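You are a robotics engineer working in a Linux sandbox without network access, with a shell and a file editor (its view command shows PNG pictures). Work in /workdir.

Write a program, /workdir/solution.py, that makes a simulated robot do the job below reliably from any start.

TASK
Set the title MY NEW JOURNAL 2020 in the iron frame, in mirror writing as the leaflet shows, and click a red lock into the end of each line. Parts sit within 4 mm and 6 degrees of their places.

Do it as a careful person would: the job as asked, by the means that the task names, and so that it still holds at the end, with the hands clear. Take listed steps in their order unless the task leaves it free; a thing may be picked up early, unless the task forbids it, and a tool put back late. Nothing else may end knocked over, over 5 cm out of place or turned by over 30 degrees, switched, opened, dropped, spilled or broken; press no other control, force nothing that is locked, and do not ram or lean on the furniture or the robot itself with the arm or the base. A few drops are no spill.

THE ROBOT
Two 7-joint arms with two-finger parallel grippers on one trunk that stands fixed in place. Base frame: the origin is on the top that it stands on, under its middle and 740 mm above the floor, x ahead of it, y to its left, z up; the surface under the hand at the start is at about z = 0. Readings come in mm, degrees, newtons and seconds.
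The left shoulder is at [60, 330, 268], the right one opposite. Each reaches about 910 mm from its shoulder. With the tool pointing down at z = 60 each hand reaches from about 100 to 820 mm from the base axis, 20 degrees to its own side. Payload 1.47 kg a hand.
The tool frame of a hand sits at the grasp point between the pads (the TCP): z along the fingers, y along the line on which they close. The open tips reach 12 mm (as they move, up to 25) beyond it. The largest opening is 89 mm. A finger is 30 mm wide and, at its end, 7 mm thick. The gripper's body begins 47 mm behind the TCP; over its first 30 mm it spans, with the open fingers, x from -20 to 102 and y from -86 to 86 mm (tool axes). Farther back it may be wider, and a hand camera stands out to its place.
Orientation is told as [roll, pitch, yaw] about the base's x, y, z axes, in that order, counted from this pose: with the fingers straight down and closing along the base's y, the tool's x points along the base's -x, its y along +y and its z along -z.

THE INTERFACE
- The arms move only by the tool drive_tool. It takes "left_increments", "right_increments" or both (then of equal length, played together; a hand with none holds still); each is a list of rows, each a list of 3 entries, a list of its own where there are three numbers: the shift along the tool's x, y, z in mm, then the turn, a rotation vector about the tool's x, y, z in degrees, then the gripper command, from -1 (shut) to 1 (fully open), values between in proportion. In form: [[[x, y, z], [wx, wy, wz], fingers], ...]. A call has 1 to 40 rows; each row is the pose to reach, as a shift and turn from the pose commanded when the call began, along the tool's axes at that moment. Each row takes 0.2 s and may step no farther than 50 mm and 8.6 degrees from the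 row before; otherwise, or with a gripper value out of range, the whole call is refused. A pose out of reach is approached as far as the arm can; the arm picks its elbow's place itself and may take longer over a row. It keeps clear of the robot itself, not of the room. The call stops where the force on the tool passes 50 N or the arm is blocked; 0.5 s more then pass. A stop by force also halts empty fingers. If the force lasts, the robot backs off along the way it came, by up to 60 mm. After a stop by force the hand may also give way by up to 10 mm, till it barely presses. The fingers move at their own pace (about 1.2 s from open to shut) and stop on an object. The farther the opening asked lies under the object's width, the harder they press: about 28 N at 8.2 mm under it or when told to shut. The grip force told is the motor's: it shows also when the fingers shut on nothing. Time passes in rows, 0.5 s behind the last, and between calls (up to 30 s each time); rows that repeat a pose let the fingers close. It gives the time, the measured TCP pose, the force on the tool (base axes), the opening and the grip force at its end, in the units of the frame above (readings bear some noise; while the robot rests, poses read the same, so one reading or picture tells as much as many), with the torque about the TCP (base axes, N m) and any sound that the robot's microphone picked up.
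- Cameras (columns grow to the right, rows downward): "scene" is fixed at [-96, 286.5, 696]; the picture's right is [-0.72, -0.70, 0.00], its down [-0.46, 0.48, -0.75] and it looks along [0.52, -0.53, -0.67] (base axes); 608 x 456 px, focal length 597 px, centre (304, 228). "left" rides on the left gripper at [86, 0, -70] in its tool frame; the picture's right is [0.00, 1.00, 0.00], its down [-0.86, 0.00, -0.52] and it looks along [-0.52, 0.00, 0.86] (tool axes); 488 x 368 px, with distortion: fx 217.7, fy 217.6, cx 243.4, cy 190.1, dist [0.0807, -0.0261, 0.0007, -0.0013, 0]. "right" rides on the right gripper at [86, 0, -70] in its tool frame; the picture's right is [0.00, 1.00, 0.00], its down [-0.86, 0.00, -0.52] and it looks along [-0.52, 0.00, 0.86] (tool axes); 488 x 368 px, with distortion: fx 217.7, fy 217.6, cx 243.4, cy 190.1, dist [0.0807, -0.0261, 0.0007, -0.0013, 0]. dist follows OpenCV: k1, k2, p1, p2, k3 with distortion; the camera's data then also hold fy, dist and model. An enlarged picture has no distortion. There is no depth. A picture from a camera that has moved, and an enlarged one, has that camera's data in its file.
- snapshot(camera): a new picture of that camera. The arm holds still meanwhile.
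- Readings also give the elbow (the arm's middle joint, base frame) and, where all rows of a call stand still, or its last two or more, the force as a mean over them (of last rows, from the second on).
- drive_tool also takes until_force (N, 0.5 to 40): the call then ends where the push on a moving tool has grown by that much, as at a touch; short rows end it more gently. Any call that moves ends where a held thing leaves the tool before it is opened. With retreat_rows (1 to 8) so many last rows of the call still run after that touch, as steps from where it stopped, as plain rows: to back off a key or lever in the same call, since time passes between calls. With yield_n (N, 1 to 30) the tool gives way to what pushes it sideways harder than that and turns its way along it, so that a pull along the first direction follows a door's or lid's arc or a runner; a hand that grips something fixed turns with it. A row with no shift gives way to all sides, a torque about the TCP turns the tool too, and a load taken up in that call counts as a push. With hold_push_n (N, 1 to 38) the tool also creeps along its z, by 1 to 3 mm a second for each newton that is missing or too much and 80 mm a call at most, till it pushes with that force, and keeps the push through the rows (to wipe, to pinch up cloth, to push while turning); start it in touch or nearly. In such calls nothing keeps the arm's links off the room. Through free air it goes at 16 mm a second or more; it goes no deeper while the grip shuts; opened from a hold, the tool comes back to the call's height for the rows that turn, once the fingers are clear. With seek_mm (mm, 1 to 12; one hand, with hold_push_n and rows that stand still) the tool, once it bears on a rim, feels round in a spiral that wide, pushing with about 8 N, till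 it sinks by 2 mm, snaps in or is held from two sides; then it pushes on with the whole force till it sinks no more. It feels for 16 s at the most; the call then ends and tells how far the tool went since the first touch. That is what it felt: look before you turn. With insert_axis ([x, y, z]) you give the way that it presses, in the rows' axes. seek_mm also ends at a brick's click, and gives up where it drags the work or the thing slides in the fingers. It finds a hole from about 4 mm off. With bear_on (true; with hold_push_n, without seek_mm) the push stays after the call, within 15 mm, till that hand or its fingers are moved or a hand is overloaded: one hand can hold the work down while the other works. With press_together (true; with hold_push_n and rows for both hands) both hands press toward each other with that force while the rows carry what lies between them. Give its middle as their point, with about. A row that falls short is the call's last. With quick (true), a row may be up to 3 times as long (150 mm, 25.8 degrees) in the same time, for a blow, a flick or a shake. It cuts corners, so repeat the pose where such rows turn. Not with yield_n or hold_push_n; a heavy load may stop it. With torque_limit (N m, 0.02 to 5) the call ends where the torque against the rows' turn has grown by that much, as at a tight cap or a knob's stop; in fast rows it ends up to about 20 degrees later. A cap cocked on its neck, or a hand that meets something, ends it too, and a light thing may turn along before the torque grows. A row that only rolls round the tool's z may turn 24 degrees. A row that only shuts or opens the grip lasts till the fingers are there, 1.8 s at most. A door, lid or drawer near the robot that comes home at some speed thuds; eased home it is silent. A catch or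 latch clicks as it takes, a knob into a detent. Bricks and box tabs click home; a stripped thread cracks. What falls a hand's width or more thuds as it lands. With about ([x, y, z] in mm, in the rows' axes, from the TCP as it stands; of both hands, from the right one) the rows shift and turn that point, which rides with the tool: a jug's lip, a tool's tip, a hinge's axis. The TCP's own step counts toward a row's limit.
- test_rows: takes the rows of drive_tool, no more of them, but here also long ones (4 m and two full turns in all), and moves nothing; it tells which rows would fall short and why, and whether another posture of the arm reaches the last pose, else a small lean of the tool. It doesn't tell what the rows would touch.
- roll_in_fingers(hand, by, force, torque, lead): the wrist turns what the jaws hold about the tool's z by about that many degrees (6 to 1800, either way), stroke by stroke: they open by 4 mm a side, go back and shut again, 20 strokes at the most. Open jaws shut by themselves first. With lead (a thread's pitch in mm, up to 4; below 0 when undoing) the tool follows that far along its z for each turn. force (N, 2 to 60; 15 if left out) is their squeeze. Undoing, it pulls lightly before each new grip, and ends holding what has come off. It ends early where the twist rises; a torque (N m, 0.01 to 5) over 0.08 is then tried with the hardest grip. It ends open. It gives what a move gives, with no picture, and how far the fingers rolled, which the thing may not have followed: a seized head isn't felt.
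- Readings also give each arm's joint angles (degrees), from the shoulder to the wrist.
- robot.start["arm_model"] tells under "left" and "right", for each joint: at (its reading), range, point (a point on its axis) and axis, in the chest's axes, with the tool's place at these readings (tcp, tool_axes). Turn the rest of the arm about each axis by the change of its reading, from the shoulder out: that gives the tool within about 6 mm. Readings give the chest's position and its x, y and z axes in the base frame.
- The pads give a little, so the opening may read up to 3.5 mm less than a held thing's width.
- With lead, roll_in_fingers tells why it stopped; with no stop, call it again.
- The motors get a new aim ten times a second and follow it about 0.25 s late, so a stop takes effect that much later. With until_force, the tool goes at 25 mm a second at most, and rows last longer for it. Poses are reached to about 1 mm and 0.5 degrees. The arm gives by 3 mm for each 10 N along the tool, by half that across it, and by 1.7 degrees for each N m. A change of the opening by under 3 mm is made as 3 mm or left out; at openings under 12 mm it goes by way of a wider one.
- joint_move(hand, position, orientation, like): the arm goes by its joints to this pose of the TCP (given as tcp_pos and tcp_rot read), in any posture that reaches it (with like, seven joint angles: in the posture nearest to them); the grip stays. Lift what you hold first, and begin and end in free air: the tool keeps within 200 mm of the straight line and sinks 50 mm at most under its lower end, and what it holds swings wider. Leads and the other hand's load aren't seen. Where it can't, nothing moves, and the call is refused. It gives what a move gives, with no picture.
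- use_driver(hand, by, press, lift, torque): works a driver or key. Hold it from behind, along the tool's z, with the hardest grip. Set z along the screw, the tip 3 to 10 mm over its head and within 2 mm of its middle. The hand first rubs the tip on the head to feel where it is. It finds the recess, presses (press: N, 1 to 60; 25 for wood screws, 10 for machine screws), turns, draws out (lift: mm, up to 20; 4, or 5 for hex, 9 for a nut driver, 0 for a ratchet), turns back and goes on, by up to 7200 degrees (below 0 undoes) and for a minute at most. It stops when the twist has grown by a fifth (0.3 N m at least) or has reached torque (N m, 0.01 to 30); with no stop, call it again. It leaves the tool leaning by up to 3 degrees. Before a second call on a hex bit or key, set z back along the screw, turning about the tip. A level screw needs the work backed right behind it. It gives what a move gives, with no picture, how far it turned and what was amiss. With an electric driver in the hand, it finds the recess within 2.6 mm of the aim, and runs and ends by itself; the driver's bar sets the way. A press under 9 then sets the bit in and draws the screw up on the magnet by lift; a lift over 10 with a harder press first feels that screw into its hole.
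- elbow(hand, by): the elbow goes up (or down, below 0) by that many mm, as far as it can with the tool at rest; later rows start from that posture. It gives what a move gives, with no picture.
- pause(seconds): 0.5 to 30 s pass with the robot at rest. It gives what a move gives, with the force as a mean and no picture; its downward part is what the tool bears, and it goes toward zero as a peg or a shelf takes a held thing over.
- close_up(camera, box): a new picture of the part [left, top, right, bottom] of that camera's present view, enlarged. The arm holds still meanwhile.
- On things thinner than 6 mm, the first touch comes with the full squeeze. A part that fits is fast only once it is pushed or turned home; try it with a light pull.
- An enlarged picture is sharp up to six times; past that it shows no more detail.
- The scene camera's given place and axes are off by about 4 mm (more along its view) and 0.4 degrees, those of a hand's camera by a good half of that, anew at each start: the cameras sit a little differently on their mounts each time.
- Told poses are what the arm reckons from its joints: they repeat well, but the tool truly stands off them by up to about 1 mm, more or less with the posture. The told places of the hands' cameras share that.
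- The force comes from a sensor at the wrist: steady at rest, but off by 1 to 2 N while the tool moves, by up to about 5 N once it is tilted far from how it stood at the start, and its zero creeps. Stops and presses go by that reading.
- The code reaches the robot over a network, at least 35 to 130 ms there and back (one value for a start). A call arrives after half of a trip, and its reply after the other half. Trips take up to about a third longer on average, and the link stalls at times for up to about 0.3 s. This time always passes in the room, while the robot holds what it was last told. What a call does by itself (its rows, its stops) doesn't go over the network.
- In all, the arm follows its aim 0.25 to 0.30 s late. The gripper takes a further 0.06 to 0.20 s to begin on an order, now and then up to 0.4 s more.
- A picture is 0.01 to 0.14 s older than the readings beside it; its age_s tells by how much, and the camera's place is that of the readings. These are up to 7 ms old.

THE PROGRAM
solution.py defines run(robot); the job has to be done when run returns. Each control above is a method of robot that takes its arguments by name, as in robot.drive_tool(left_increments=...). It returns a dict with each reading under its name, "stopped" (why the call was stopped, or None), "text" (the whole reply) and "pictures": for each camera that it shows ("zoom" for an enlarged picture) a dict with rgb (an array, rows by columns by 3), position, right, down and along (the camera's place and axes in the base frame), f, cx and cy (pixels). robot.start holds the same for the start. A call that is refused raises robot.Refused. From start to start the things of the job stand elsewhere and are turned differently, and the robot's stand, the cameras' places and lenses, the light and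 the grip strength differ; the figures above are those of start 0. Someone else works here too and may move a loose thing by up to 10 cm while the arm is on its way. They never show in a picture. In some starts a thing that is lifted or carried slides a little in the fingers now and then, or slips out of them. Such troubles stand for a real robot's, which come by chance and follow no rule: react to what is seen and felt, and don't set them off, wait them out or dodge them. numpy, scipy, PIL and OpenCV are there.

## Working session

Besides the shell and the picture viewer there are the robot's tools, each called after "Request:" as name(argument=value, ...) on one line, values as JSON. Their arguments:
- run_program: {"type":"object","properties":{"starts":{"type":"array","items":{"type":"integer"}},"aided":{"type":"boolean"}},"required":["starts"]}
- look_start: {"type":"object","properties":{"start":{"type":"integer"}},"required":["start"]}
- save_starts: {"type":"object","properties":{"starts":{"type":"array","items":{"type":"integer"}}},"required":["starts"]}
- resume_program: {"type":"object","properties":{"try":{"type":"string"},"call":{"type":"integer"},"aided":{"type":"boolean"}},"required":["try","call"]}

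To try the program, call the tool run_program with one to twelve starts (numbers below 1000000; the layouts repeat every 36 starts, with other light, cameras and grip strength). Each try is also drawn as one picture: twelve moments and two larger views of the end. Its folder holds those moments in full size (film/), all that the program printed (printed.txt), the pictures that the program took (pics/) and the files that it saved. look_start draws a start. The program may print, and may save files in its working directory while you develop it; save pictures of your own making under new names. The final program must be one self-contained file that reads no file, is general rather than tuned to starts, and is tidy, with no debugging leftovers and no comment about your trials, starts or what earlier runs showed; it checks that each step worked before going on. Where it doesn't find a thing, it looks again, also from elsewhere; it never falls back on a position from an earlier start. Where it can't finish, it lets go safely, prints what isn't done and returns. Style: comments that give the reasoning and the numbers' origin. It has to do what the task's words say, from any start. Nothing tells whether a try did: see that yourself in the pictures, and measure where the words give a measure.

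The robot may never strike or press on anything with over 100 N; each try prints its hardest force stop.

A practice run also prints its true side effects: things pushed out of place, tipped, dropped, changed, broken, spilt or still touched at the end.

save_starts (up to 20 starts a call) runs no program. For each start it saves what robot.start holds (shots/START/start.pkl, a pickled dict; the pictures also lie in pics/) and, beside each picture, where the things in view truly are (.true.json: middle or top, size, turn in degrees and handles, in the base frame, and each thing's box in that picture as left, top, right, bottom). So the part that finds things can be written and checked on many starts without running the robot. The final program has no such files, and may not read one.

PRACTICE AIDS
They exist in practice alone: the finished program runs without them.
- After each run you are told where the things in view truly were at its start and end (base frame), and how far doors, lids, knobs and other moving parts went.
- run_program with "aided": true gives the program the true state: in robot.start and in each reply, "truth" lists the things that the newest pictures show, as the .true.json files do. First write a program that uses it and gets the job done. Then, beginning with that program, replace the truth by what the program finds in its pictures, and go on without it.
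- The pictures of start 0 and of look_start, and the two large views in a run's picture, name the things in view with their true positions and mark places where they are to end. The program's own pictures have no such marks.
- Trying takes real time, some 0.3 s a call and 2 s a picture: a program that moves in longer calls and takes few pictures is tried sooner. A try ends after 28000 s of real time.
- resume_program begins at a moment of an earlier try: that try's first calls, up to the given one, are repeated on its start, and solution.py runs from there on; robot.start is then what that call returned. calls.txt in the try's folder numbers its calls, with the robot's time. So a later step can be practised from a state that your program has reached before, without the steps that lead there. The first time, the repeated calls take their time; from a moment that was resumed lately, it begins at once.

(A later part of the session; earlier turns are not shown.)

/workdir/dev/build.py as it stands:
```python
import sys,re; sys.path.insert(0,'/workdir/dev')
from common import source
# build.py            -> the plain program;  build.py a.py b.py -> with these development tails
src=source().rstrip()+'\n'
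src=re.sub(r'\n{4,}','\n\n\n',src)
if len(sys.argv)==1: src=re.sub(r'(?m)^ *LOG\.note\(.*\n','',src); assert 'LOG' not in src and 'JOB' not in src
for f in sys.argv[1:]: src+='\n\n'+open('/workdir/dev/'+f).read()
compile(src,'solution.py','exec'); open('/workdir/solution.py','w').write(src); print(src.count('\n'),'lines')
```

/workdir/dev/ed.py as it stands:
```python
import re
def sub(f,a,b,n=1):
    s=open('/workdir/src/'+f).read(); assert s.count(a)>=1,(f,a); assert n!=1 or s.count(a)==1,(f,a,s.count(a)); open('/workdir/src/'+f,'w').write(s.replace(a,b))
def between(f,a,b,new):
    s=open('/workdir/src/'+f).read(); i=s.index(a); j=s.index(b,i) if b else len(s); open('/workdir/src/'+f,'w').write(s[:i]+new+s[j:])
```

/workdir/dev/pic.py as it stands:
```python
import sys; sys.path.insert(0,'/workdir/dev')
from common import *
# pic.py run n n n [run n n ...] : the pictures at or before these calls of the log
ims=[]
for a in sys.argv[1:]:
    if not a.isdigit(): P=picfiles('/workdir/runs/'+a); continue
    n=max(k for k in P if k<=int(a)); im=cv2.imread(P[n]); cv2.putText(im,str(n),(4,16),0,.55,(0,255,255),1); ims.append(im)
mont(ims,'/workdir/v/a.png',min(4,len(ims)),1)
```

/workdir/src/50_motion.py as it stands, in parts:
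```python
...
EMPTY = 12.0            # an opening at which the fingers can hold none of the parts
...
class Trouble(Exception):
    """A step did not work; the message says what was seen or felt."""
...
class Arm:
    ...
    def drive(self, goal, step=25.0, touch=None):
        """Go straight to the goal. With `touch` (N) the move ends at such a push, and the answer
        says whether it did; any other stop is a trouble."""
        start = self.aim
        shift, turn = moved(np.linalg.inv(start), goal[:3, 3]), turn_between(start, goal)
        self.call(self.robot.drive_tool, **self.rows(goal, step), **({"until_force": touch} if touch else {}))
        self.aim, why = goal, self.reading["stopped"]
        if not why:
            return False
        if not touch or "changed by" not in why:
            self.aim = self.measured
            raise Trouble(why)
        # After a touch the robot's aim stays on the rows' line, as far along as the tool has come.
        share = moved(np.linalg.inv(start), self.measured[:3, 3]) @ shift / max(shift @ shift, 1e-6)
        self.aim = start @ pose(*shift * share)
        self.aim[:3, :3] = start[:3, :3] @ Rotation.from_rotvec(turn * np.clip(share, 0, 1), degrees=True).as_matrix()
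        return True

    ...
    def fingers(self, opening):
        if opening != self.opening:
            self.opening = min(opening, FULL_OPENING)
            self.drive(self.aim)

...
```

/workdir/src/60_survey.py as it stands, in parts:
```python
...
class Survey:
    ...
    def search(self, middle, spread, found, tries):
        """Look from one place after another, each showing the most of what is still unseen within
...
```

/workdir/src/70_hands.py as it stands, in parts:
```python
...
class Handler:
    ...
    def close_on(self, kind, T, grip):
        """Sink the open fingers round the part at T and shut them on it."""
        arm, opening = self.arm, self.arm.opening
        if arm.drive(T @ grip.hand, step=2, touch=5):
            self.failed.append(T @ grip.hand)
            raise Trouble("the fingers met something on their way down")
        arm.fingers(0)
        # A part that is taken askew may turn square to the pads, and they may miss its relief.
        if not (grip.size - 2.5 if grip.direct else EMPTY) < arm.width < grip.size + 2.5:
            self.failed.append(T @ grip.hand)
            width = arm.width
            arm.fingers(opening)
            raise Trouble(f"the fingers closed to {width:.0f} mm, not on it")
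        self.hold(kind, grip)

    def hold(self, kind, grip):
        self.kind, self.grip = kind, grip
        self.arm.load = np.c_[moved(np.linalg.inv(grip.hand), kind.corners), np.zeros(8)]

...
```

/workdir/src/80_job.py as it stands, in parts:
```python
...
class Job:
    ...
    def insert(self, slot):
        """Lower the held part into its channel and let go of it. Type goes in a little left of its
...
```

```bash
cd /workdir && sed -n '/PART U/,$p' runs/031_start26/log.txt | cut -c1-190 | head -48; python3 dev/pic.py 031_start26 66 70 74 78 84 88 92 96;  cat v/all0_before.txt v/all1_before.txt | cut -c1-200
```

```text
   # PART U
61 drive t83 [473.9,16.7,309.6] [-0.2,-0.2,-140.0] F[-0.1,0.1,-0.1] w45.2 by[-0.0,0.0,-0.0] q[38,12,2,88,0,80,0]
62 joint t85 [411.8,-363.1,197.3] [0.0,-17.5,174.9] F[-0.4,0.0,0.2] w45.2 q[-7,-6,2,127,0,77,0] dq[1,0,-1,0,0,0,0]
63 joint t87 [132.3,-418.7,79.3] [-0.1,-34.9,129.2] F[-0.2,-0.6,0.4] w45.2 q[-52,-23,1,168,0,71,-1] dq[2,0,-2,0,0,0,1]
64 test_ every row is in reach
65 pause t88 [132.5,-419.1,79.0] [0.0,-34.9,129.3] F[-0.5,-0.3,0.6] w45.2
66 close
   # refit 0.67
67 drive t90 [128.7,-416.9,67.0] [0.0,-34.9,129.3] F[-0.3,-0.3,0.5] w45.2 by[3.1,0.1,12.5] q[-50,-22,-1,169,0,68,0]
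68 drive t93 [124.7,-411.6,47.1] [0.0,-34.9,129.3] F[-0.5,-0.3,0.6] w45.2 by[9.3,-0.0,32.5] q[-50,-18,-1,171,-1,62,0]
69 drive t95 [124.7,-411.7,47.1] [0.0,-34.9,129.3] F[-0.5,-0.2,0.5] w0.0 by[-0.0,-0.0,-0.0] q[-50,-18,-1,171,-1,62,0]
70 drive t96 [124.7,-411.7,47.1] [0.0,-34.9,129.3] F[-0.4,-0.3,0.6] w44.8 by[-0.0,-0.0,-0.0] q[-50,-18,-1,171,-1,62,0]
   # TROUBLE U the fingers closed to 0 mm, not on it
71 drive t97 [133.2,-421.4,85.0] [0.0,-34.8,129.3] F[-0.4,-0.6,0.5] w44.8 by[-11.1,0.0,-38.8] q[-50,-24,-1,167,-1,72,0]
72 joint t104 [136.5,-425.6,75.7] [0.0,-35.0,129.3] F[-0.6,-0.4,0.5] w44.8 q[-52,-21,2,167,0,69,-1] dq[3,0,-3,0,-1,0,1]
73 test_ every row is in reach
74 pause t105 [136.4,-425.4,75.8] [0.0,-34.9,129.3] F[-0.7,-0.5,0.5] w44.8
75 close
   # refit 0.57
76 drive t106 [135.5,-418.2,63.8] [0.0,-34.9,131.4] F[-0.4,-0.3,0.7] w44.8 by[1.3,-3.8,13.8] q[-49,-20,0,168,0,66,0]
77 drive t110 [127.9,-409.4,31.7] [0.0,-34.9,131.3] F[-0.5,-0.3,0.3] w44.8 by[9.3,-0.0,32.5] q[-48,-14,-1,171,0,57,0]
78 drive t112 [128.0,-409.6,31.8] [0.0,-34.9,131.7] F[-0.4,-0.3,1.0] w32.1 by[0.0,0.0,-0.0] q[-48,-14,0,171,0,57,0]
79 drive t113 [137.5,-420.6,76.4] [0.0,-34.9,131.6] F[-0.5,-0.4,0.3] w26.5 by[-12.8,0.0,-44.7] q[-48,-22,-1,167,-1,70,0]
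80 joint t115 [365.5,-537.2,75.8] [0.2,-35.1,131.6] F[-0.4,-0.5,0.3] w26.5 q[-41,21,4,116,5,77,8] dq[1,0,0,0,0,0,0]
81 test_ every row is in reach
82 drive t120 [365.5,-537.5,38.8] [0.2,-35.0,131.6] F[-0.6,-0.4,0.6] w26.5 by[23.5,-0.0,33.6] q[-40,26,3,117,5,72,8] STOP touch
83 drive t121 [365.5,-537.5,38.8] [0.2,-35.0,131.6] F[-0.6,-0.3,0.5] w42.0 by[-0.0,-0.0,-0.0] q[-40,26,3,117,5,72,8]
84 drive t122 [364.9,-537.0,73.5] [0.2,-35.0,131.6] F[-0.6,-0.5,0.4] w42.0 by[-19.7,-0.0,-28.2] q[-40,22,3,116,5,77,8]
85 drive t124 [365.0,-537.0,73.2] [0.2,-35.0,131.6] F[-0.6,-0.4,0.3] w39.2 by[-0.0,-0.0,-0.0] q[-40,22,3,116,5,77,8]
86 joint t126 [342.8,-517.7,80.8] [-0.2,0.0,159.6] F[0.0,-0.1,0.0] w39.2 q[-34,-9,0,155,0,35,-13] dq[1,0,-1,0,0,0,0]
87 test_ every row is in reach
88 pause t127 [343.0,-517.7,80.8] [-0.2,-0.1,159.5] F[0.1,0.0,-0.1] w39.2
89 close
   # TROUBLE U it has been moved
90 joint t129 [346.4,-515.0,80.6] [-0.2,-0.1,140.1] F[-0.1,0.0,-0.1] w39.2 q[-33,-9,0,154,0,35,7] dq[-1,0,1,0,1,0,0]
91 test_ every row is in reach
92 pause t130 [346.3,-515.0,80.6] [-0.2,-0.1,140.2] F[-0.1,0.0,0.0] w39.2
93 close
   # refit 0.82
94 drive t132 [347.1,-514.9,68.7] [-0.2,-0.1,140.2] F[-0.1,0.2,-0.2] w39.2 by[0.1,-0.2,12.0] q[-34,-7,1,155,1,32,6]
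95 drive t136 [347.0,-514.8,36.6] [-0.2,-0.1,140.2] F[0.0,0.2,0.0] w39.2 by[0.0,-0.0,32.0] q[-33,0,1,155,1,25,6]
96 drive t137 [347.0,-514.8,36.7] [-0.2,-0.1,140.2] F[0.0,0.1,0.3] w26.0 by[-0.0,0.0,-0.0] q[-33,0,1,155,1,25,6]
97 drive t138 [346.6,-514.9,80.7] [-0.2,-0.1,140.2] F[-0.1,0.1,-0.1] w26.0 by[-0.0,0.0,-44.0] q[-33,-9,0,154,0,35,6]
98 joint t140 [360.4,-418.7,80.5] [0.1,0.2,95.2] F[-0.1,0.0,0.0] w26.0 q[-16,-14,0,160,0,35,68] dq[0,0,0,0,0,0,0]
99 pause t141 [360.3,-418.8,80.4] [0.1,0.2,95.2] F[-0.3,0.1,-0.1] w26.0
100 close
   # held 0.67 [-0.2 -0.1  0.9] [-0.  1. -0.]
101 snaps
022_start36 wall -527.5 20s W:F12 #0 s12 r1 | O:D #0 s43 r1 | U:F24 #0 s2 r1 | N:F35 #0 s6 r1 | 2:F35 #0 s8 r1 | #:F24 #0 s46 r2
024_start74 wall -477.5 22s M:F24 #0 s2 r2 | Y:missing | *:F24 #0 s34 r2 | W:F0 #2 s14 r2 | U:F24 #0 s9 r1 | A:D #0 s70 r3 | 2:F12 #0 s15 r1 | 2:F24 #0 s5 r1 | #:F24 #0 s8 r1
019_start4 wall -730.0 19s M:F24 #0 s2 r1 | Y:F12 #0 s7 r1 | *:F24 #0 s14 r1 | O:F35 #0 s2 r1 | 0:F24 #0 s3 r1 | #:F35 #0 s4 r1
017_start6 wall -527.5 17s *:D #0 s46 r1 | N:F24 #0 s3 r1 | W:F24 #0 s3 r1 | J:D #0 s60 r1 | 2:F24 #0 s5 r1 | 2:F24 #0 s14 r1 | 0:F35 #0 s3 r1
023_start44 wall -530.0 18s M:F12 #0 s9 r1 | *:F24 #0 s3 r1 | O:F12 #0 s11 r1 | N:F24 #0 s7 r1 | 2:F35 #0 s5 r1
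024_start46 wall -627.5 26s M:F12 #0 s15 r1 | Y:F24 #0 s4 r1 | N:F24 #0 s8 r1 | E:F12 #0 s11 r1 | A:F0 #0 s0 r1 | L:F24 #0 s15 r1 | 2:F24 #0 s2 r1 | 2:F12 #0 s7 r1 | 0:F12 #0 s14 r1 | #:F24 #0 s6 r1
023_start48 wall -727.5 20s Y:F12 #0 s1 r1 | W:F12 #0 s0 r1 | N:F35 #0 s4 r1 | 2:F35 #0 s1 r1 | 0:D #0 s95 r1 | #:D #0 s92 r1
024_start50 wall -477.5 20s M:F24 #0 s3 r1 | W:F12 #0 s2 r1 | U:D #0 s60 r1 | R:F0 #0 s0 r1 | L:F24 #0 s15 r1 | 2:F35 #0 s7 r1 | 2:F24 #0 s20 r1 | 0:D #0 s75 r2 | #:F24 #0 s2 r1
024_start52 wall -627.5 18s M:F12 #0 s57 r1 | E:F0 #0 s0 r1 | R:F24 #0 s5 r1 | L:F24 #0 s8 r1 | 2:F12 #0 s19 r1 | 2:F0 #0 s0 r1 | 0:F45 #0 s53 r2 | #:F24 #0 s5 r1
030_start26 wall -727.5 17s M:F24 #0 s1 r1 | E:D #0 s47 r1 | J:F35 #0 s4 r1 | U:F45 #0 s50 r1 | N:F0 #0 s0 r2 | A:F24 #0 s6 r1 | #:F24 #0 s48 r1
022_start37 wall -535.0 23s Y:F24 #0 s3 r1 | *:F24 #0 s2 r1 | O:F0 #0 s0 r1 | R:F12 #0 s14 r1 | A:F35 #0 s15 r1 | 2:F12 #0 s31 r1 | 0:F24 #0 s17 r1 | #:D #0 s72 r1
024_start39 wall -530.0 23s Y:F24 #0 s15 r1 | J:F24 #0 s3 r1 | O:F24 #0 s5 r1 | A:D #0 s75 r2 | L:D #0 s62 r1 | 2:F45 #0 s34 r2 | 0:F45 #0 s51 r1 | #:F24 #0 s6 r1
023_start41 wall -830.0 17s M:F12 #0 s2 r1 | R:missing | L:F24 #0 s4 r1 | 2:F12 #0 s4 r1 | #:D #0 s96 r1
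023_start43 wall -527.5 20s N:F45 #0 s24 r1 | O:F0 #0 s13 r1 | A:F24 #0 s6 r1 | L:F24 #0 s30 r1 | 2:F24 #0 s5 r1 | #:F12 #0 s3 r1
023_start45 wall -477.5 21s M:F0 #0 s0 r1 | *:D #0 s75 r1 | W:F35 #0 s24 r1 | J:F35 #0 s5 r2 | A:F12 #0 s45 r3 | 2:D #0 s57 r4 | 2:F12 #0 s5 r1 | 0:F35 #0 s5 r1 | #:F24 #0 s4 r1
019_start11 wall -530.0 19s Y:F35 #0 s2 r1 | W:F24 #0 s3 r1 | J:F24 #0 s1 r1 | U:F0 #0 s30 r1 | N:F0 #0 s0 r1 | L:F12 #0 s2 r1 | 2:F35 #0 s5 r1 | 0:F35 #0 s16 r1 | #:D #0 s72 r1
024_start49 wall -480.0 21s Y:D #0 s61 r1 | *:F45 #0 s14 r2 | J:F35 #0 s5 r1 | U:F24 #0 s19 r1 | R:F12 #0 s9 r1 | A:F35 #0 s3 r1 | 0:D #0 s43 r3 | 2:F12 #0 s11 r2 | 0:D #0 s60 r1 | #:F12 #0 s15 r1
024_start51 wall -677.5 21s Y:F35 #0 s1 r1 | *:F24 #0 s5 r1 | N:F35 #0 s6 r1 | O:D #0 s47 r1 | L:F35 #0 s3 r1 | 2:F24 #0 s4 r1 | 2:D #0 s93 r1 | 0:F0 #0 s0 r1 | #:F35 #0 s4 r1
024_start53 wall -727.5 17s M:D #0 s47 r1 | N:F24 #0 s6 r1 | W:F24 #0 s6 r1 | J:F35 #0 s4 r1 | R:F24 #0 s3 r1 | 0:F24 #0 s21 r1
```

View /workdir/v/a.png

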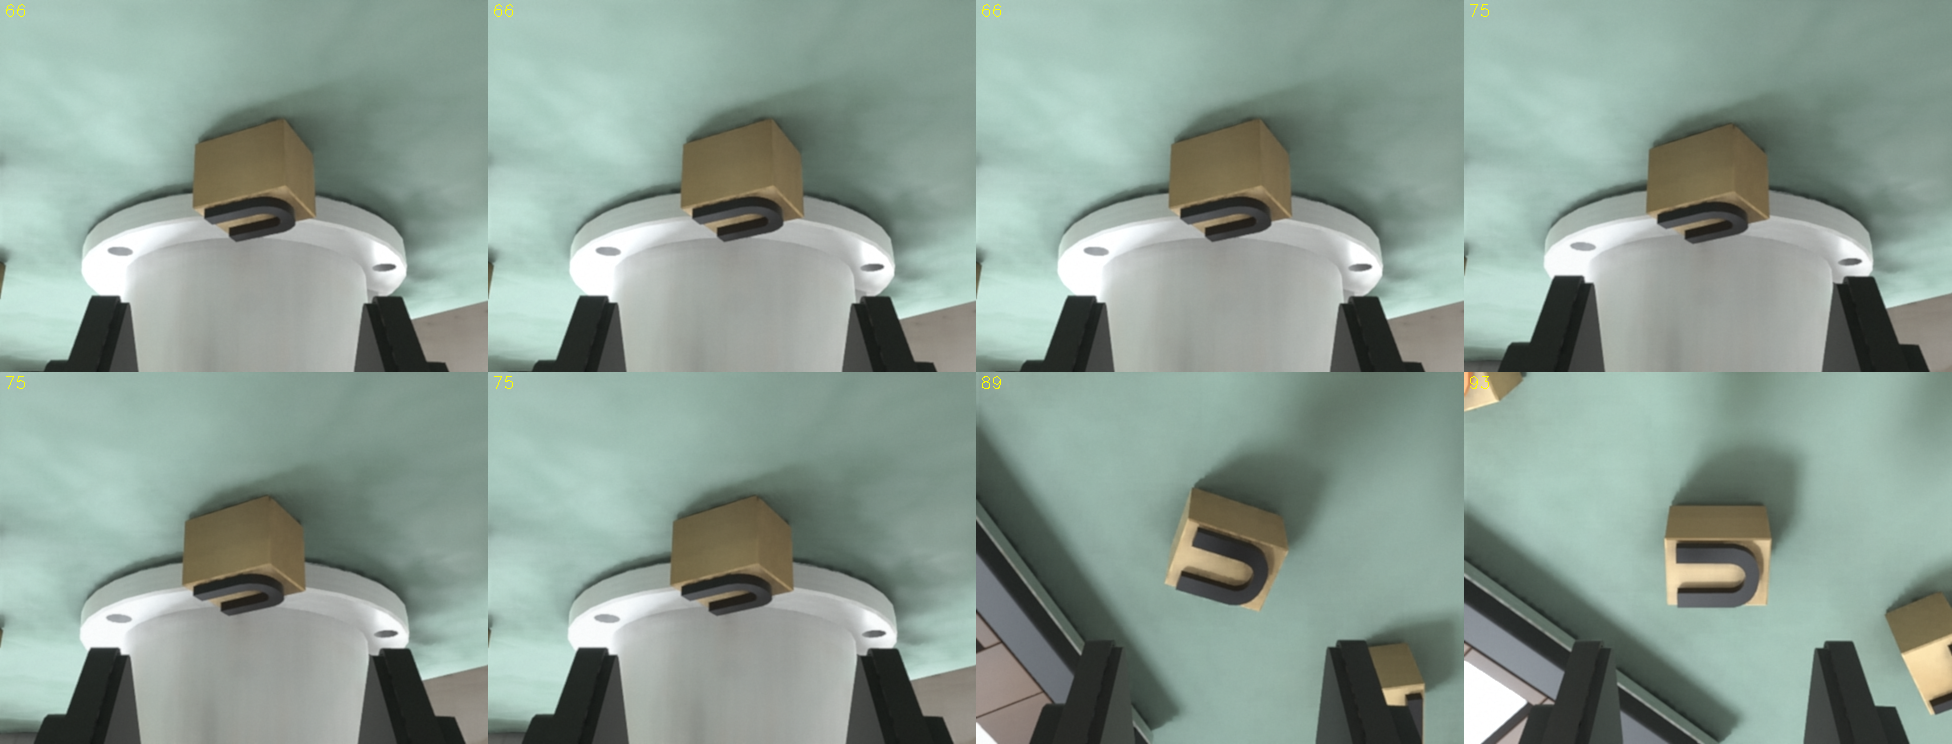

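```bash
cd /workdir && sed -n 66,71p runs/031_start26/calls.txt | cut -c1-400; grep -l -i "short" runs/02[2-6]*/log.txt runs/02[2-6]*/calls.txt 2>/dev/null | head -3; grep -h "STOP" runs/0[12]*/log.txt | grep -v "STOP touch" | sed 's/.*STOP//' | cut -c1-150 | sort | uniq -c | sort -rn | head
```

```text
66 88.2 s close_up
67 89.9 s drive_tool
68 93.0 s drive_tool
69 94.6 s drive_tool
70 96.2 s drive_tool
71 97.4 s drive_tool
      8  stopped (right hand): the held thing left the tool; the commanded pose is now the measured one
      4  stopped in row 2 (right hand): the arm was blocked (forearm on something outside); the commanded pose is now the measured one
      2  stopped in row 1 (right hand): the arm was blocked (forearm on something outside); the commanded pose is now the measured one
      1  stopped in row 3 (right hand): the held thing left the tool; the commanded pose is now the measured one
      1  stopped in row 3 (right hand): the arm was blocked (forearm on something outside); the commanded pose is now the measured one
      1  stopped in row 17 (right hand): the held thing left the tool; the commanded pose is now the measured one
      1  stopped (right hand): the arm was blocked (upper arm on something outside); the commanded pose is now the measured one
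      1  stopped (right hand): the arm was blocked (forearm on something outside); the commanded pose is now the measured one
      1  stopped (right hand): the arm was blocked (arm near the robot's body); the commanded pose is now the measured one
```

```bash
cd /workdir && cat > solution.py <<'E'
def run(robot):
    f = 2*45/89-1
    r = robot.drive_tool(right_increments=[[[9.3*k/17,0,32.5*k/17],[0,0,0],f] for k in range(1,18)], until_force=5)
    print([k for k in r if not k.startswith('left')], r['stopped'], r['right_tcp_pos']); print(r['text'][:420])
    r = robot.drive_tool(right_increments=[[[0,0,-10],[0,0,0],f]])
    print(r['right_tcp_pos'])
E
```

```text
(no output)
```

Request:
resume_program(try="031_start26", call=67)

```text
start 26: the program ran to its end; ended at 94 s after 2 calls; force stops 0; side effects: none; picture: runs/032_start26/film.png
truly, at the start (base frame, mm): iron type frame middle [354.0, -369.0, 9.0], turned -85.0 degrees; letter m block middle [202.0, -243.0, 12.0], turned 35.0 degrees; letter y block middle [417.0, -650.0, 12.0], turned 68.0 degrees; star block middle [123.0, -605.0, 12.0], turned -128.0 degrees; letter n block middle [365.0, -80.0, 12.0], turned 87.0 degrees; letter e block middle [255.0, -198.0, 12.0], turned 67.0 degrees; letter w block middle [341.0, -227.0, 12.0], turned 165.0 degrees; letter j block middle [148.0, -262.0, 12.0], turned -117.0 degrees; letter o block middle [239.0, -112.0, 12.0], turned -73.0 degrees; letter u block middle [112.0, -398.0, 12.0], turned -23.0 degrees; letter r block middle [103.0, -94.0, 12.0], turned -80.0 degrees; letter n block middle [576.0, -104.0, 12.0], turned -156.0 degrees; letter a block middle [91.0, -510.0, 12.0], turned -28.0 degrees; letter l block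 middle [285.0, -550.0, 12.0], turned -101.0 degrees; figure two block middle [475.0, -370.0, 12.0], turned -51.0 degrees; figure nought block middle [321.0, -663.0, 12.0], turned 157.0 degrees
truly, at the end (base frame, mm): iron type frame middle [354.0, -369.0, 9.0], turned -85.0 degrees; letter m block middle [202.0, -243.0, 12.0], turned 35.0 degrees; letter y block middle [417.0, -650.0, 12.0], turned 68.0 degrees; letter n block middle [365.0, -80.0, 12.0], turned 87.0 degrees; letter e block middle [255.0, -198.0, 12.0], turned 67.0 degrees; letter w block middle [341.0, -227.0, 12.0], turned 165.0 degrees; letter j block middle [148.0, -262.0, 12.0], turned -117.0 degrees; letter o block middle [239.0, -112.0, 12.0], turned -73.0 degrees; letter u block middle [112.0, -398.0, 12.0], turned -23.0 degrees; letter r block middle [103.0, -94.0, 12.0], turned -80.0 degrees; letter n block middle [576.0, -104.0, 12.0], turned -156.0 degrees; letter a block middle [91.0, -510.0, 12.0], turned -28.0 degrees; letter l block middle [285.0, -550.0, 12.0], turned -101.0 degrees; figure two block middle [475.0, -370.0, 12.0], turned -51.0 degrees; figure nought block middle [321.0, -663.0, 12.0], turned 157.0 degrees; figure two block middle [462.0, -88.0, 12.0], turned -122.0 degrees
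['stopped', 'text', 'time_s', 'right_tcp_pos', 'right_tcp_rot', 'right_force', 'right_ft_torque', 'right_gripper_width', 'right_grip_force', 'right_joint angles', 'right_elbow', 'right hand out of reach, approached as far as the arm can', "right joints allow a turn about the tool's z of", 'chest position', 'chest axes', 'pictures'] None [124.7, -411.7, 47.1]
time_s: 93.0
left_tcp_pos: [340.3, 330.1, 400.1]
left_tcp_rot: [0.0, 0.1, -180.0]
left_force: [0.0, 0.1, -0.1]
left_ft_torque: [0.0, 0.0, 0.01]
left_gripper_width: 88.8
left_grip_force: 0.1
left_joint angles: [0.3, -36.0, -0.2, 120.4, -0.1, 95.5, 0.2]
left_elbow: [-70.0, 331.1, 535.9]
right_tcp_pos: [124.7, -411.7, 47.1]
right_tcp_rot: [0.0, -34.9, 129.3]
right_force: [-0.5, -0.3, 0.6]
right_ft_torque: [-0.01, -0.08,
[128.4, -415.6, 55.5]
```

```bash
cd /workdir && cp dev/solution_026.py solution.py
```

```text
(no output)
```

```bash
cd /workdir && python3 - <<'E'
import re,glob,numpy as np
n=0
for f in sorted(glob.glob('runs/02[2-5]*/log.txt')):
    last=None; lastF=0
    for l in open(f):
        m=re.match(r'(\d+) (\w+) t\d+ (\[.*?\]) (\[.*?\]) F(\[.*?\])',l)
        if not m: continue
        p=np.array(eval(m[3])); F=np.linalg.norm(eval(m[5]))
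        if m[2]=='drive' and last is not None and 'STOP' not in l and F<3 and lastF<3:
            by=np.linalg.norm(eval(re.search(r'by(\[.*?\])',l)[1])); n+=1
            if by-np.linalg.norm(p-last)>2.5: print(f[5:16],l[:130].strip(),round(by-np.linalg.norm(p-last),1))
        last,lastF=p,F
print(n)
E
python3 - <<'E'
import sys; sys.path.insert(0,'/workdir/dev')
from ed import *
sub('50_motion.py','''        if not why:
            return False
''','''        if "out of reach" in self.reading["text"]:     # the rows ended early, and the aim with them
            self.aim = self.measured
            if np.linalg.norm((goal - self.aim)[:3, 3]) > 3:
                raise Trouble("the arm fell short")
        if not why:
            return False
''')
between('70_hands.py','        arm, opening = self.arm, self.arm.opening\n','    def hold(','''        arm, opening = self.arm, self.arm.opening
        self.failed.append(T @ grip.hand)       # till it has worked
        if arm.drive(T @ grip.hand, step=2, touch=5):
            raise Trouble("the fingers met something on their way down")
        arm.fingers(0)
        # A part that is taken askew may turn square to the pads, and they may miss its relief.
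        if not (grip.size - 2.5 if grip.direct else EMPTY) < arm.width < grip.size + 2.5:
            width = arm.width
            arm.fingers(opening)
            raise Trouble(f"the fingers closed to {width:.0f} mm, not on it")
        self.failed.pop()
        self.hold(kind, grip)

''')
E
sed -i 's/::2\]:/::2]:/' dev/t_all.py; (timeout 500 python3 dev/t_all.py 0 > v/all0_after.txt 2>&1 &  timeout 500 python3 dev/t_all.py 1 > v/all1_after.txt 2>&1 & sleep 2); python3 dev/build.py log_tail.py
```

```text
3152
1983 lines
```

Request:
run_program(starts=[62,87])

```text
start 62: the program ran to its end; ended at 601 s after 395 calls; force stops 0; side effects: type is still touched; picture: runs/033_start62/film.png
truly, at the start (base frame, mm): iron type frame middle [354.0, -369.0, 9.0], turned -85.0 degrees; letter m block middle [202.0, -243.0, 12.0], turned 35.0 degrees; letter y block middle [417.0, -650.0, 12.0], turned 68.0 degrees; star block middle [123.0, -605.0, 12.0], turned -128.0 degrees; letter n block middle [365.0, -80.0, 12.0], turned 87.0 degrees; letter e block middle [255.0, -198.0, 12.0], turned 67.0 degrees; letter w block middle [341.0, -227.0, 12.0], turned 165.0 degrees; letter j block middle [148.0, -262.0, 12.0], turned -117.0 degrees; letter o block middle [239.0, -112.0, 12.0], turned -73.0 degrees; letter u block middle [112.0, -398.0, 12.0], turned -23.0 degrees; letter n block middle [576.0, -104.0, 12.0], turned -156.0 degrees; letter a block middle [91.0, -510.0, 12.0], turned -28.0 degrees; letter l block middle [285.0, -550.0, 12.0], turned -101.0 degrees; figure two block middle [475.0, -370.0, 12.0], turned -51.0 degrees; figure nought block middle [321.0, -663.0, 12.0], turned 157.0 degrees; figure two block middle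 [462.0, -88.0, 12.0], turned -122.0 degrees
truly, at the end (base frame, mm): iron type frame middle [354.0, -369.0, 9.0], turned -85.0 degrees; letter m block middle [407.0, -428.0, 20.0], turned -85.0 degrees; letter y block middle [405.0, -407.0, 20.0], turned -85.0 degrees; star block middle [403.0, -386.0, 20.0], turned 95.0 degrees; letter n block middle [401.0, -365.0, 20.0], turned -85.0 degrees; letter e block middle [399.0, -346.0, 20.0], turned -85.0 degrees; letter w block middle [397.0, -322.0, 20.0], turned -85.0 degrees; letter j block middle [360.0, -438.0, 20.0], turned -85.0 degrees; letter o block middle [359.0, -419.0, 20.0], turned -85.0 degrees; letter u block middle [113.0, -400.0, 19.0], turned -23.0 degrees; letter r block middle [103.0, -94.0, 12.0], turned -80.0 degrees; letter n block middle [576.0, -104.0, 12.0], turned -156.0 degrees; letter a block middle [91.0, -510.0, 12.0], turned -28.0 degrees; figure two block middle [475.0, -370.0, 12.0], turned -51.0 degrees; figure nought block middle [321.0, -663.0, 12.0], turned 157.0 degrees; figure two block middle [462.0, -88.0, 12.0], turned -122.0 degrees
Setback with E at 269 s: the part slipped out of the fingers.
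Setback with U at 591 s: the arm fell short.
Setback with U at 592 s: the arm fell short.
Setback with U at 593 s: the arm fell short.
Setback with U at 594 s: the arm fell short.
Setback with U at 594 s: the arm fell short.
Setback with U at 595 s: the arm fell short.
Setback with U at 596 s: the arm fell short.
Setback with U at 597 s: the arm fell short.
Setback with U at 598 s: the arm fell short.
Setback with U at 599 s: the arm fell short.
Setback with U at 599 s: the arm fell short.
Setback with U at 600 s: the arm fell short.
Stopped: the arm fell short. Not set: U R N A L 2 0 2 0 # # #
calls 395 real 597 s cpu 65

start 87: the program ran to its end; ended at 1104 s after 756 calls; force stops 0; side effects: none; picture: runs/033_start87/film.png
truly, at the start (base frame, mm): iron type frame middle [319.0, -318.0, 9.0], turned -90.0 degrees; letter m block middle [361.0, -130.0, 12.0], turned -7.0 degrees; star block middle [153.0, -457.0, 12.0], turned 98.0 degrees; letter n block middle [170.0, -365.0, 12.0], turned 106.0 degrees; letter e block middle [445.0, -119.0, 12.0], turned 174.0 degrees; letter w block middle [435.0, -301.0, 12.0], turned 147.0 degrees; letter j block middle [435.0, -418.0, 12.0], turned -92.0 degrees; letter o block middle [197.0, -150.0, 12.0], turned -94.0 degrees; letter u block middle [179.0, -599.0, 12.0], turned 80.0 degrees; letter r block middle [253.0, -167.0, 12.0], turned -141.0 degrees; letter n block middle [185.0, -22.0, 12.0], turned -49.0 degrees; letter a block middle [255.0, -571.0, 12.0], turned 101.0 degrees; figure nought block middle [333.0, -477.0, 12.0], turned -41.0 degrees; figure two block middle [189.0, -218.0, 12.0], turned 65.0 degrees; figure nought block middle [439.0, -626.0, 12.0], turned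 168.0 degrees; red line lock middle [315.0, -166.0, 10.0], turned 38.0 degrees
truly, at the end (base frame, mm): iron type frame middle [319.0, -318.0, 9.0], turned -90.0 degrees; letter m block middle [366.0, -382.0, 20.0], turned -90.0 degrees; letter y block middle [366.0, -360.0, 20.0], turned -90.0 degrees; star block middle [366.0, -339.0, 20.0], turned -90.0 degrees; letter n block middle [366.0, -318.0, 20.0], turned -90.0 degrees; letter e block middle [366.0, -299.0, 20.0], turned -90.0 degrees; letter w block middle [366.0, -275.0, 20.0], turned -90.0 degrees; letter j block middle [319.0, -388.0, 20.0], turned -90.0 degrees; letter o block middle [319.0, -369.0, 20.0], turned -90.0 degrees; letter u block middle [319.0, -348.0, 20.0], turned -90.0 degrees; letter r block middle [319.0, -327.0, 20.0], turned -90.0 degrees; letter n block middle [319.0, -307.0, 20.0], turned 90.0 degrees; letter a block middle [318.0, -286.0, 20.0], turned -90.0 degrees; letter l block middle [319.0, -267.0, 20.0], turned -90.0 degrees; figure two block middle [272.0, -364.0, 20.0], turned -90.0 degrees; figure nought block middle [272.0, -340.0, 20.0], turned -90.0 degrees
Setback with L at 643 s: it has slid in the fingers.
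Setback with L at 667 s: it has slid in the fingers.
calls 756 real 1195 s cpu 59
```

```bash
cd /workdir && sleep 20; for k in 0 1; do diff <(sed -E 's/ [0-9]+s / /' v/all${k}_before.txt) <(sed -E 's/ [0-9]+s / /' v/all${k}_after.txt) | cut -c1-200; done; wc -l v/all*
```

```text
3,4c3,4
< 019_start4 wall -730.0 M:F24 #0 s2 r1 | Y:F12 #0 s7 r1 | *:F24 #0 s14 r1 | O:F35 #0 s2 r1 | 0:F24 #0 s3 r1 | #:F35 #0 s4 r1
< 017_start6 wall -527.5 *:D #0 s46 r1 | N:F24 #0 s3 r1 | W:F24 #0 s3 r1 | J:D #0 s60 r1 | 2:F24 #0 s5 r1 | 2:F24 #0 s14 r1 | 0:F35 #0 s3 r1
---
> 019_start4 wall -730.0 M:F24 #0 s2 r1 | Y:F12 #0 s7 r1 | *:F24 #0 s14 r1 | O:F35 #0 s1 r1 | 0:F24 #0 s3 r1 | #:F35 #0 s4 r1
> 017_start6 wall -527.5 *:D #0 s46 r1 | N:F24 #0 s3 r1 | W:F24 #0 s3 r1 | J:D #0 s60 r1 | 2:F24 #0 s5 r1 | 2:F24 #0 s14 r1 | 0:F35 #0 s2 r1
7c7
< 023_start48 wall -727.5 Y:F12 #0 s1 r1 | W:F12 #0 s0 r1 | N:F35 #0 s4 r1 | 2:F35 #0 s1 r1 | 0:D #0 s95 r1 | #:D #0 s92 r1
---
> 023_start48 wall -727.5 Y:F12 #0 s1 r1 | W:F12 #0 s0 r1 | N:F35 #0 s4 r1 | 2:F35 #0 s3 r1 | 0:D #0 s95 r1 | #:D #0 s92 r1
10c10
< 030_start26 wall -727.5 M:F24 #0 s1 r1 | E:D #0 s47 r1 | J:F35 #0 s4 r1 | U:F45 #0 s50 r1 | N:F0 #0 s0 r2 | A:F24 #0 s6 r1 | #:F24 #0 s48 r1
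---
> 031_start26 wall -727.5 M:F24 #0 s1 r1 | E:D #0 s47 r1 | J:F35 #0 s3 r1 | U:F35 #0 s5 r1 | N:F0 #0 s0 r2 | A:F24 #0 s6 r1 | #:F24 #0 s36 r1
2c2
< 024_start39 wall -530.0 Y:F24 #0 s15 r1 | J:F24 #0 s3 r1 | O:F24 #0 s5 r1 | A:D #0 s75 r2 | L:D #0 s62 r1 | 2:F45 #0 s34 r2 | 0:F45 #0 s51 r1 | #:F24 #0 s6 r1
---
> 024_start39 wall -530.0 Y:F24 #0 s15 r1 | J:F24 #0 s3 r1 | O:F24 #0 s5 r1 | A:D #0 s75 r2 | L:D #0 s62 r1 | 2:F45 #0 s34 r2 | 0:F35 #0 s3 r1 | #:F24 #0 s6 r1
6c6
< 019_start11 wall -530.0 Y:F35 #0 s2 r1 | W:F24 #0 s3 r1 | J:F24 #0 s1 r1 | U:F0 #0 s30 r1 | N:F0 #0 s0 r1 | L:F12 #0 s2 r1 | 2:F35 #0 s5 r1 | 0:F35 #0 s16 r1 | #:D #0 s72 r1
---
> 019_start11 wall -530.0 Y:F35 #0 s3 r1 | W:F24 #0 s3 r1 | J:F24 #0 s1 r1 | U:F0 #0 s30 r1 | N:F0 #0 s0 r1 | L:F12 #0 s2 r1 | 2:F35 #0 s5 r1 | 0:F35 #0 s16 r1 | #:D #0 s72 r1
8c8
< 024_start51 wall -677.5 Y:F35 #0 s1 r1 | *:F24 #0 s5 r1 | N:F35 #0 s6 r1 | O:D #0 s47 r1 | L:F35 #0 s3 r1 | 2:F24 #0 s4 r1 | 2:D #0 s93 r1 | 0:F0 #0 s0 r1 | #:F35 #0 s4 r1
---
> 024_start51 wall -677.5 Y:F35 #0 s2 r1 | *:F24 #0 s5 r1 | N:F35 #0 s6 r1 | O:D #0 s47 r1 | L:F35 #0 s4 r1 | 2:F24 #0 s4 r1 | 2:D #0 s93 r1 | 0:F0 #0 s0 r1 | #:F35 #0 s2 r1
  10 v/all0_after.txt
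  10 v/all0_before.txt
   9 v/all1_after.txt
   9 v/all1_before.txt
  38 total
```

```bash
cd /workdir && sed -n '/PART U/,$p' runs/033_start62/log.txt | cut -c1-190 | head -24; sed -n '/PART L/,/PART 2/p' runs/033_start87/log.txt | grep -v -E "pause|close|test_|snaps" | cut -c1-170 | head -40
```

```text
   # PART U
374 drive t578 [358.3,-413.2,70.3] [-0.2,0.0,-84.7] F[-0.1,-0.4,0.2] w44.9 by[-0.0,0.0,-0.0] q[-14,-13,-2,161,-1,32,-110]
375 joint t581 [179.6,-441.3,79.6] [-12.8,-23.3,168.3] F[0.0,-0.2,0.2] w44.9 q[-41,-23,-2,165,-1,64,-27] dq[1,0,0,0,0,0,0]
376 joint t582 [130.8,-422.5,79.4] [-0.1,-34.9,129.2] F[0.1,-0.4,0.5] w44.9 q[-50,-23,-2,168,-1,71,0] dq[0,0,0,0,0,0,0]
377 test_ every row is in reach
378 pause t584 [130.7,-422.3,79.3] [-0.2,-34.9,129.4] F[0.2,-0.3,0.4] w44.9
379 close
   # refit 0.72
380 drive t585 [128.1,-418.9,67.6] [-0.2,-35.0,129.4] F[0.1,-0.3,0.3] w44.9 by[3.2,-0.5,12.4] q[-49,-22,-3,169,-2,68,0]
381 drive t589 [120.4,-409.5,34.9] [-0.2,-35.0,129.4] F[0.1,-0.4,0.3] w44.9 by[9.3,-0.0,32.5] q[-49,-16,-3,172,-2,58,0]
382 drive t590 [121.1,-410.7,34.6] [-0.2,-34.9,129.4] F[0.1,-0.5,0.5] w31.9 by[0.0,-0.0,0.0] q[-49,-15,-3,172,-2,58,0]
383 drive t591 [122.7,-412.3,42.2] [-0.2,-34.9,129.4] F[0.2,-0.3,0.3] w31.9 by[-12.8,0.0,-44.7] q[-49,-17,-3,171,-2,60,0]
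   # TROUBLE U the arm fell short
384 drive t592 [122.5,-412.1,42.0] [-0.2,-34.9,129.4] F[0.1,-0.2,0.4] w31.9 by[-10.7,-0.1,-37.5] q[-49,-17,-3,171,-2,60,0]
   # TROUBLE U the arm fell short
385 drive t593 [122.5,-412.1,42.0] [-0.2,-34.9,129.4] F[0.2,-0.2,0.3] w31.9 by[-10.8,-0.1,-37.7] q[-49,-17,-3,171,-2,60,0]
   # TROUBLE U the arm fell short
386 drive t594 [122.5,-412.1,42.0] [-0.2,-34.9,129.4] F[0.1,-0.3,0.3] w31.9 by[-10.8,-0.1,-37.7] q[-49,-17,-3,171,-2,60,0]
   # TROUBLE U the arm fell short
387 drive t594 [122.5,-412.1,42.0] [-0.2,-34.9,129.4] F[0.2,-0.2,0.3] w31.9 by[-10.8,-0.1,-37.7] q[-49,-17,-3,171,-2,60,0]
   # TROUBLE U the arm fell short
388 drive t595 [122.5,-412.1,42.0] [-0.2,-34.9,129.4] F[0.2,-0.3,0.3] w31.9 by[-10.8,-0.1,-37.7] q[-49,-17,-3,171,-2,60,0]
   # TROUBLE U the arm fell short
389 drive t596 [122.5,-412.1,42.0] [-0.2,-34.9,129.4] F[0.1,-0.2,0.3] w31.9 by[-10.8,-0.1,-37.7] q[-49,-17,-3,171,-2,60,0]
   # PART L
407 drive t604 [318.0,-279.7,69.6] [0.1,0.0,90.4] F[-0.4,-0.5,-0.3] w32.1 by[-0.0,0.0,-0.0] q[10,-24,2,170,1,34,100]
408 joint t606 [243.3,-420.8,77.7] [13.4,-10.7,108.5] F[-0.8,-0.3,-0.4] w32.1 q[-25,-23,0,165,-2,55,47] dq[0,0,0,0,0,0,0]
409 joint t607 [114.5,-467.2,79.1] [0.0,-35.1,128.5] F[-0.8,-0.3,-0.7] w32.1 q[-58,-17,-2,162,-6,69,-5] dq[2,0,-2,0,0,0,1]
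   # refit 0.9
413 drive t609 [110.3,-464.4,67.0] [0.2,-35.2,128.4] F[-0.8,-0.2,-0.7] w32.1 by[2.7,1.9,12.7] q[-57,-15,-4,164,-7,66,-4]
414 drive t613 [103.9,-456.1,35.6] [0.2,-35.1,128.4] F[-0.9,-0.3,-0.6] w32.1 by[9.3,0.0,32.5] q[-57,-10,-5,166,-8,58,-4]
415 drive t615 [103.8,-456.1,35.5] [0.2,-35.1,128.4] F[-0.8,-0.1,-0.7] w17.6 by[-0.0,0.0,-0.0] q[-57,-9,-5,166,-8,58,-4]
416 drive t616 [113.2,-467.9,79.3] [0.2,-35.1,128.4] F[-0.6,-0.4,-0.7] w17.6 by[-12.8,-0.0,-44.7] q[-56,-17,-5,162,-7,69,-4]
417 joint t618 [280.0,-522.6,79.1] [-0.2,-34.9,173.4] F[-0.9,-0.2,-0.5] w17.6 q[-37,7,6,136,-15,70,-15] dq[-3,0,2,0,0,0,0]
419 drive t624 [281.5,-522.2,37.6] [-0.2,-34.9,173.4] F[-0.8,-0.3,-0.5] w17.6 by[23.5,-0.0,33.6] q[-39,13,8,137,-17,64,-12]
420 drive t626 [281.2,-522.1,35.6] [-0.2,-34.9,173.4] F[-0.7,-0.2,-0.2] w17.6 by[2.9,-0.0,4.1] q[-39,14,8,137,-17,63,-12] STOP touch
421 drive t627 [281.2,-522.2,35.6] [-0.2,-34.9,173.4] F[-0.7,-0.1,-0.4] w27.6 by[-0.0,-0.0,-0.0] q[-39,14,8,137,-17,63,-12]
422 drive t628 [280.0,-522.0,73.3] [-0.2,-34.8,173.4] F[-0.8,-0.2,-0.5] w27.6 by[-21.6,-0.0,-30.8] q[-39,8,8,137,-16,69,-14]
423 drive t630 [280.1,-522.2,73.0] [-0.2,-34.9,173.4] F[-0.9,-0.2,-0.8] w38.4 by[-0.0,-0.0,-0.0] q[-39,8,8,137,-16,69,-14]
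424 joint t632 [260.8,-511.4,80.6] [-0.1,0.0,83.3] F[-0.3,-0.4,-0.6] w38.4 q[-42,-24,0,168,0,36,54] dq[0,0,0,0,0,0,0]
428 drive t634 [261.0,-510.3,68.7] [0.0,-0.1,83.5] F[-0.5,-0.4,-0.7] w38.4 by[-0.5,0.1,12.0] q[-42,-21,0,168,0,33,54]
429 drive t638 [261.0,-510.4,36.5] [0.0,0.0,83.5] F[-0.5,-0.3,-0.3] w38.4 by[0.0,0.0,32.0] q[-42,-13,0,169,0,24,54]
430 drive t639 [261.0,-510.4,36.4] [0.0,0.0,83.5] F[-0.4,-0.3,-0.3] w26.0 by[-0.0,0.0,-0.0] q[-42,-13,0,169,0,24,54]
431 drive t640 [261.5,-510.3,80.7] [0.0,-0.1,83.5] F[-0.4,-0.5,-0.3] w26.0 by[-0.0,-0.0,-44.0] q[-42,-24,0,168,0,36,55]
432 joint t642 [317.6,-247.9,80.9] [0.1,0.1,90.7] F[-0.5,-0.6,-0.6] w26.0 q[18,-24,0,168,0,36,107] dq[1,0,-1,0,-1,0,1]
   # held 0.68 [ 3.  -0.1  2.4] [ 0. -0.  0.]
   # TROUBLE L it has slid in the fingers
435 joint t645 [244.6,-118.2,78.1] [0.1,-0.2,90.6] F[-0.4,-0.5,-0.6] w26.0 q[50,-21,-1,166,0,35,138] dq[-2,0,3,0,2,0,-1]
437 drive t650 [244.8,-118.7,37.1] [0.1,-0.1,90.6] F[-0.6,-0.4,-0.3] w26.0 by[0.2,-0.0,41.0] q[47,-11,2,167,2,24,137]
438 drive t651 [245.2,-118.4,36.3] [0.0,-0.2,90.5] F[-0.3,-0.2,-0.4] w26.0 by[0.0,-0.0,5.0] q[47,-11,2,167,2,24,137] STOP touch
439 drive t652 [245.2,-118.4,36.2] [0.0,-0.2,90.5] F[-0.3,-0.2,-0.5] w36.0 by[-0.0,0.0,0.0] q[47,-11,2,167,2,24,137]
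440 drive t654 [244.6,-119.0,70.2] [0.0,-0.2,90.6] F[-0.6,-0.6,-0.6] w36.0 by[-0.2,0.0,-33.8] q[46,-19,3,166,2,33,137]
441 drive t655 [244.9,-118.7,70.2] [0.0,-0.2,90.5] F[-0.5,-0.4,-0.5] w38.8 by[-0.0,-0.0,-0.0] q[46,-19,3,166,2,33,137]
442 joint t656 [244.9,-121.7,80.7] [0.0,-0.2,90.6] F[-0.3,-0.3,-0.2] w38.8 q[48,-22,0,166,0,36,138] dq[-2,0,2,0,2,0,-1]
446 drive t658 [243.4,-119.4,68.9] [0.1,-0.1,91.6] F[-0.4,-0.4,-0.3] w38.8 by[-2.5,1.1,12.0] q[46,-19,3,166,2,33,136]
447 drive t662 [243.9,-118.7,36.7] [0.1,-0.1,91.6] F[-0.5,-0.4,-0.4] w38.8 by[0.0,0.0,32.0] q[46,-11,4,167,2,24,136]
448 drive t664 [243.9,-118.7,36.8] [0.1,-0.1,91.6] F[-0.5,-0.3,-0.1] w26.0 by[-0.0,-0.0,-0.0] q[46,-11,4,167,2,24,136]
449 drive t665 [243.4,-119.0,80.6] [0.1,-0.1,91.6] F[-0.6,-0.3,-0.8] w26.0 by[-0.0,-0.0,-44.0] q[46,-22,4,166,3,36,136]
450 joint t666 [317.8,-248.3,80.6] [-0.1,-0.1,90.7] F[-0.3,-0.3,-0.7] w26.0 q[18,-24,0,168,0,36,107] dq[1,0,-2,0,-1,0,1]
   # held 0.67 [ 3.  -0.1  2.1] [ 0. -0.  0.]
   # TROUBLE L it has slid in the fingers
453 joint t669 [245.0,-118.1,78.5] [-0.1,-0.1,90.7] F[-0.5,-0.4,-0.4] w26.0 q[49,-21,-1,166,0,35,138] dq[-2,0,2,0,1,0,-1]
455 drive t674 [244.9,-117.8,37.3] [-0.1,-0.1,90.7] F[-0.2,-0.1,-0.4] w26.0 by[0.1,-0.1,41.0] q[47,-11,2,167,1,24,137]
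456 drive t675 [244.9,-117.9,36.8] [-0.1,-0.1,90.7] F[-0.5,-0.2,0.0] w26.0 by[0.0,-0.0,5.0] q[47,-11,2,167,1,24,137] STOP touch
```

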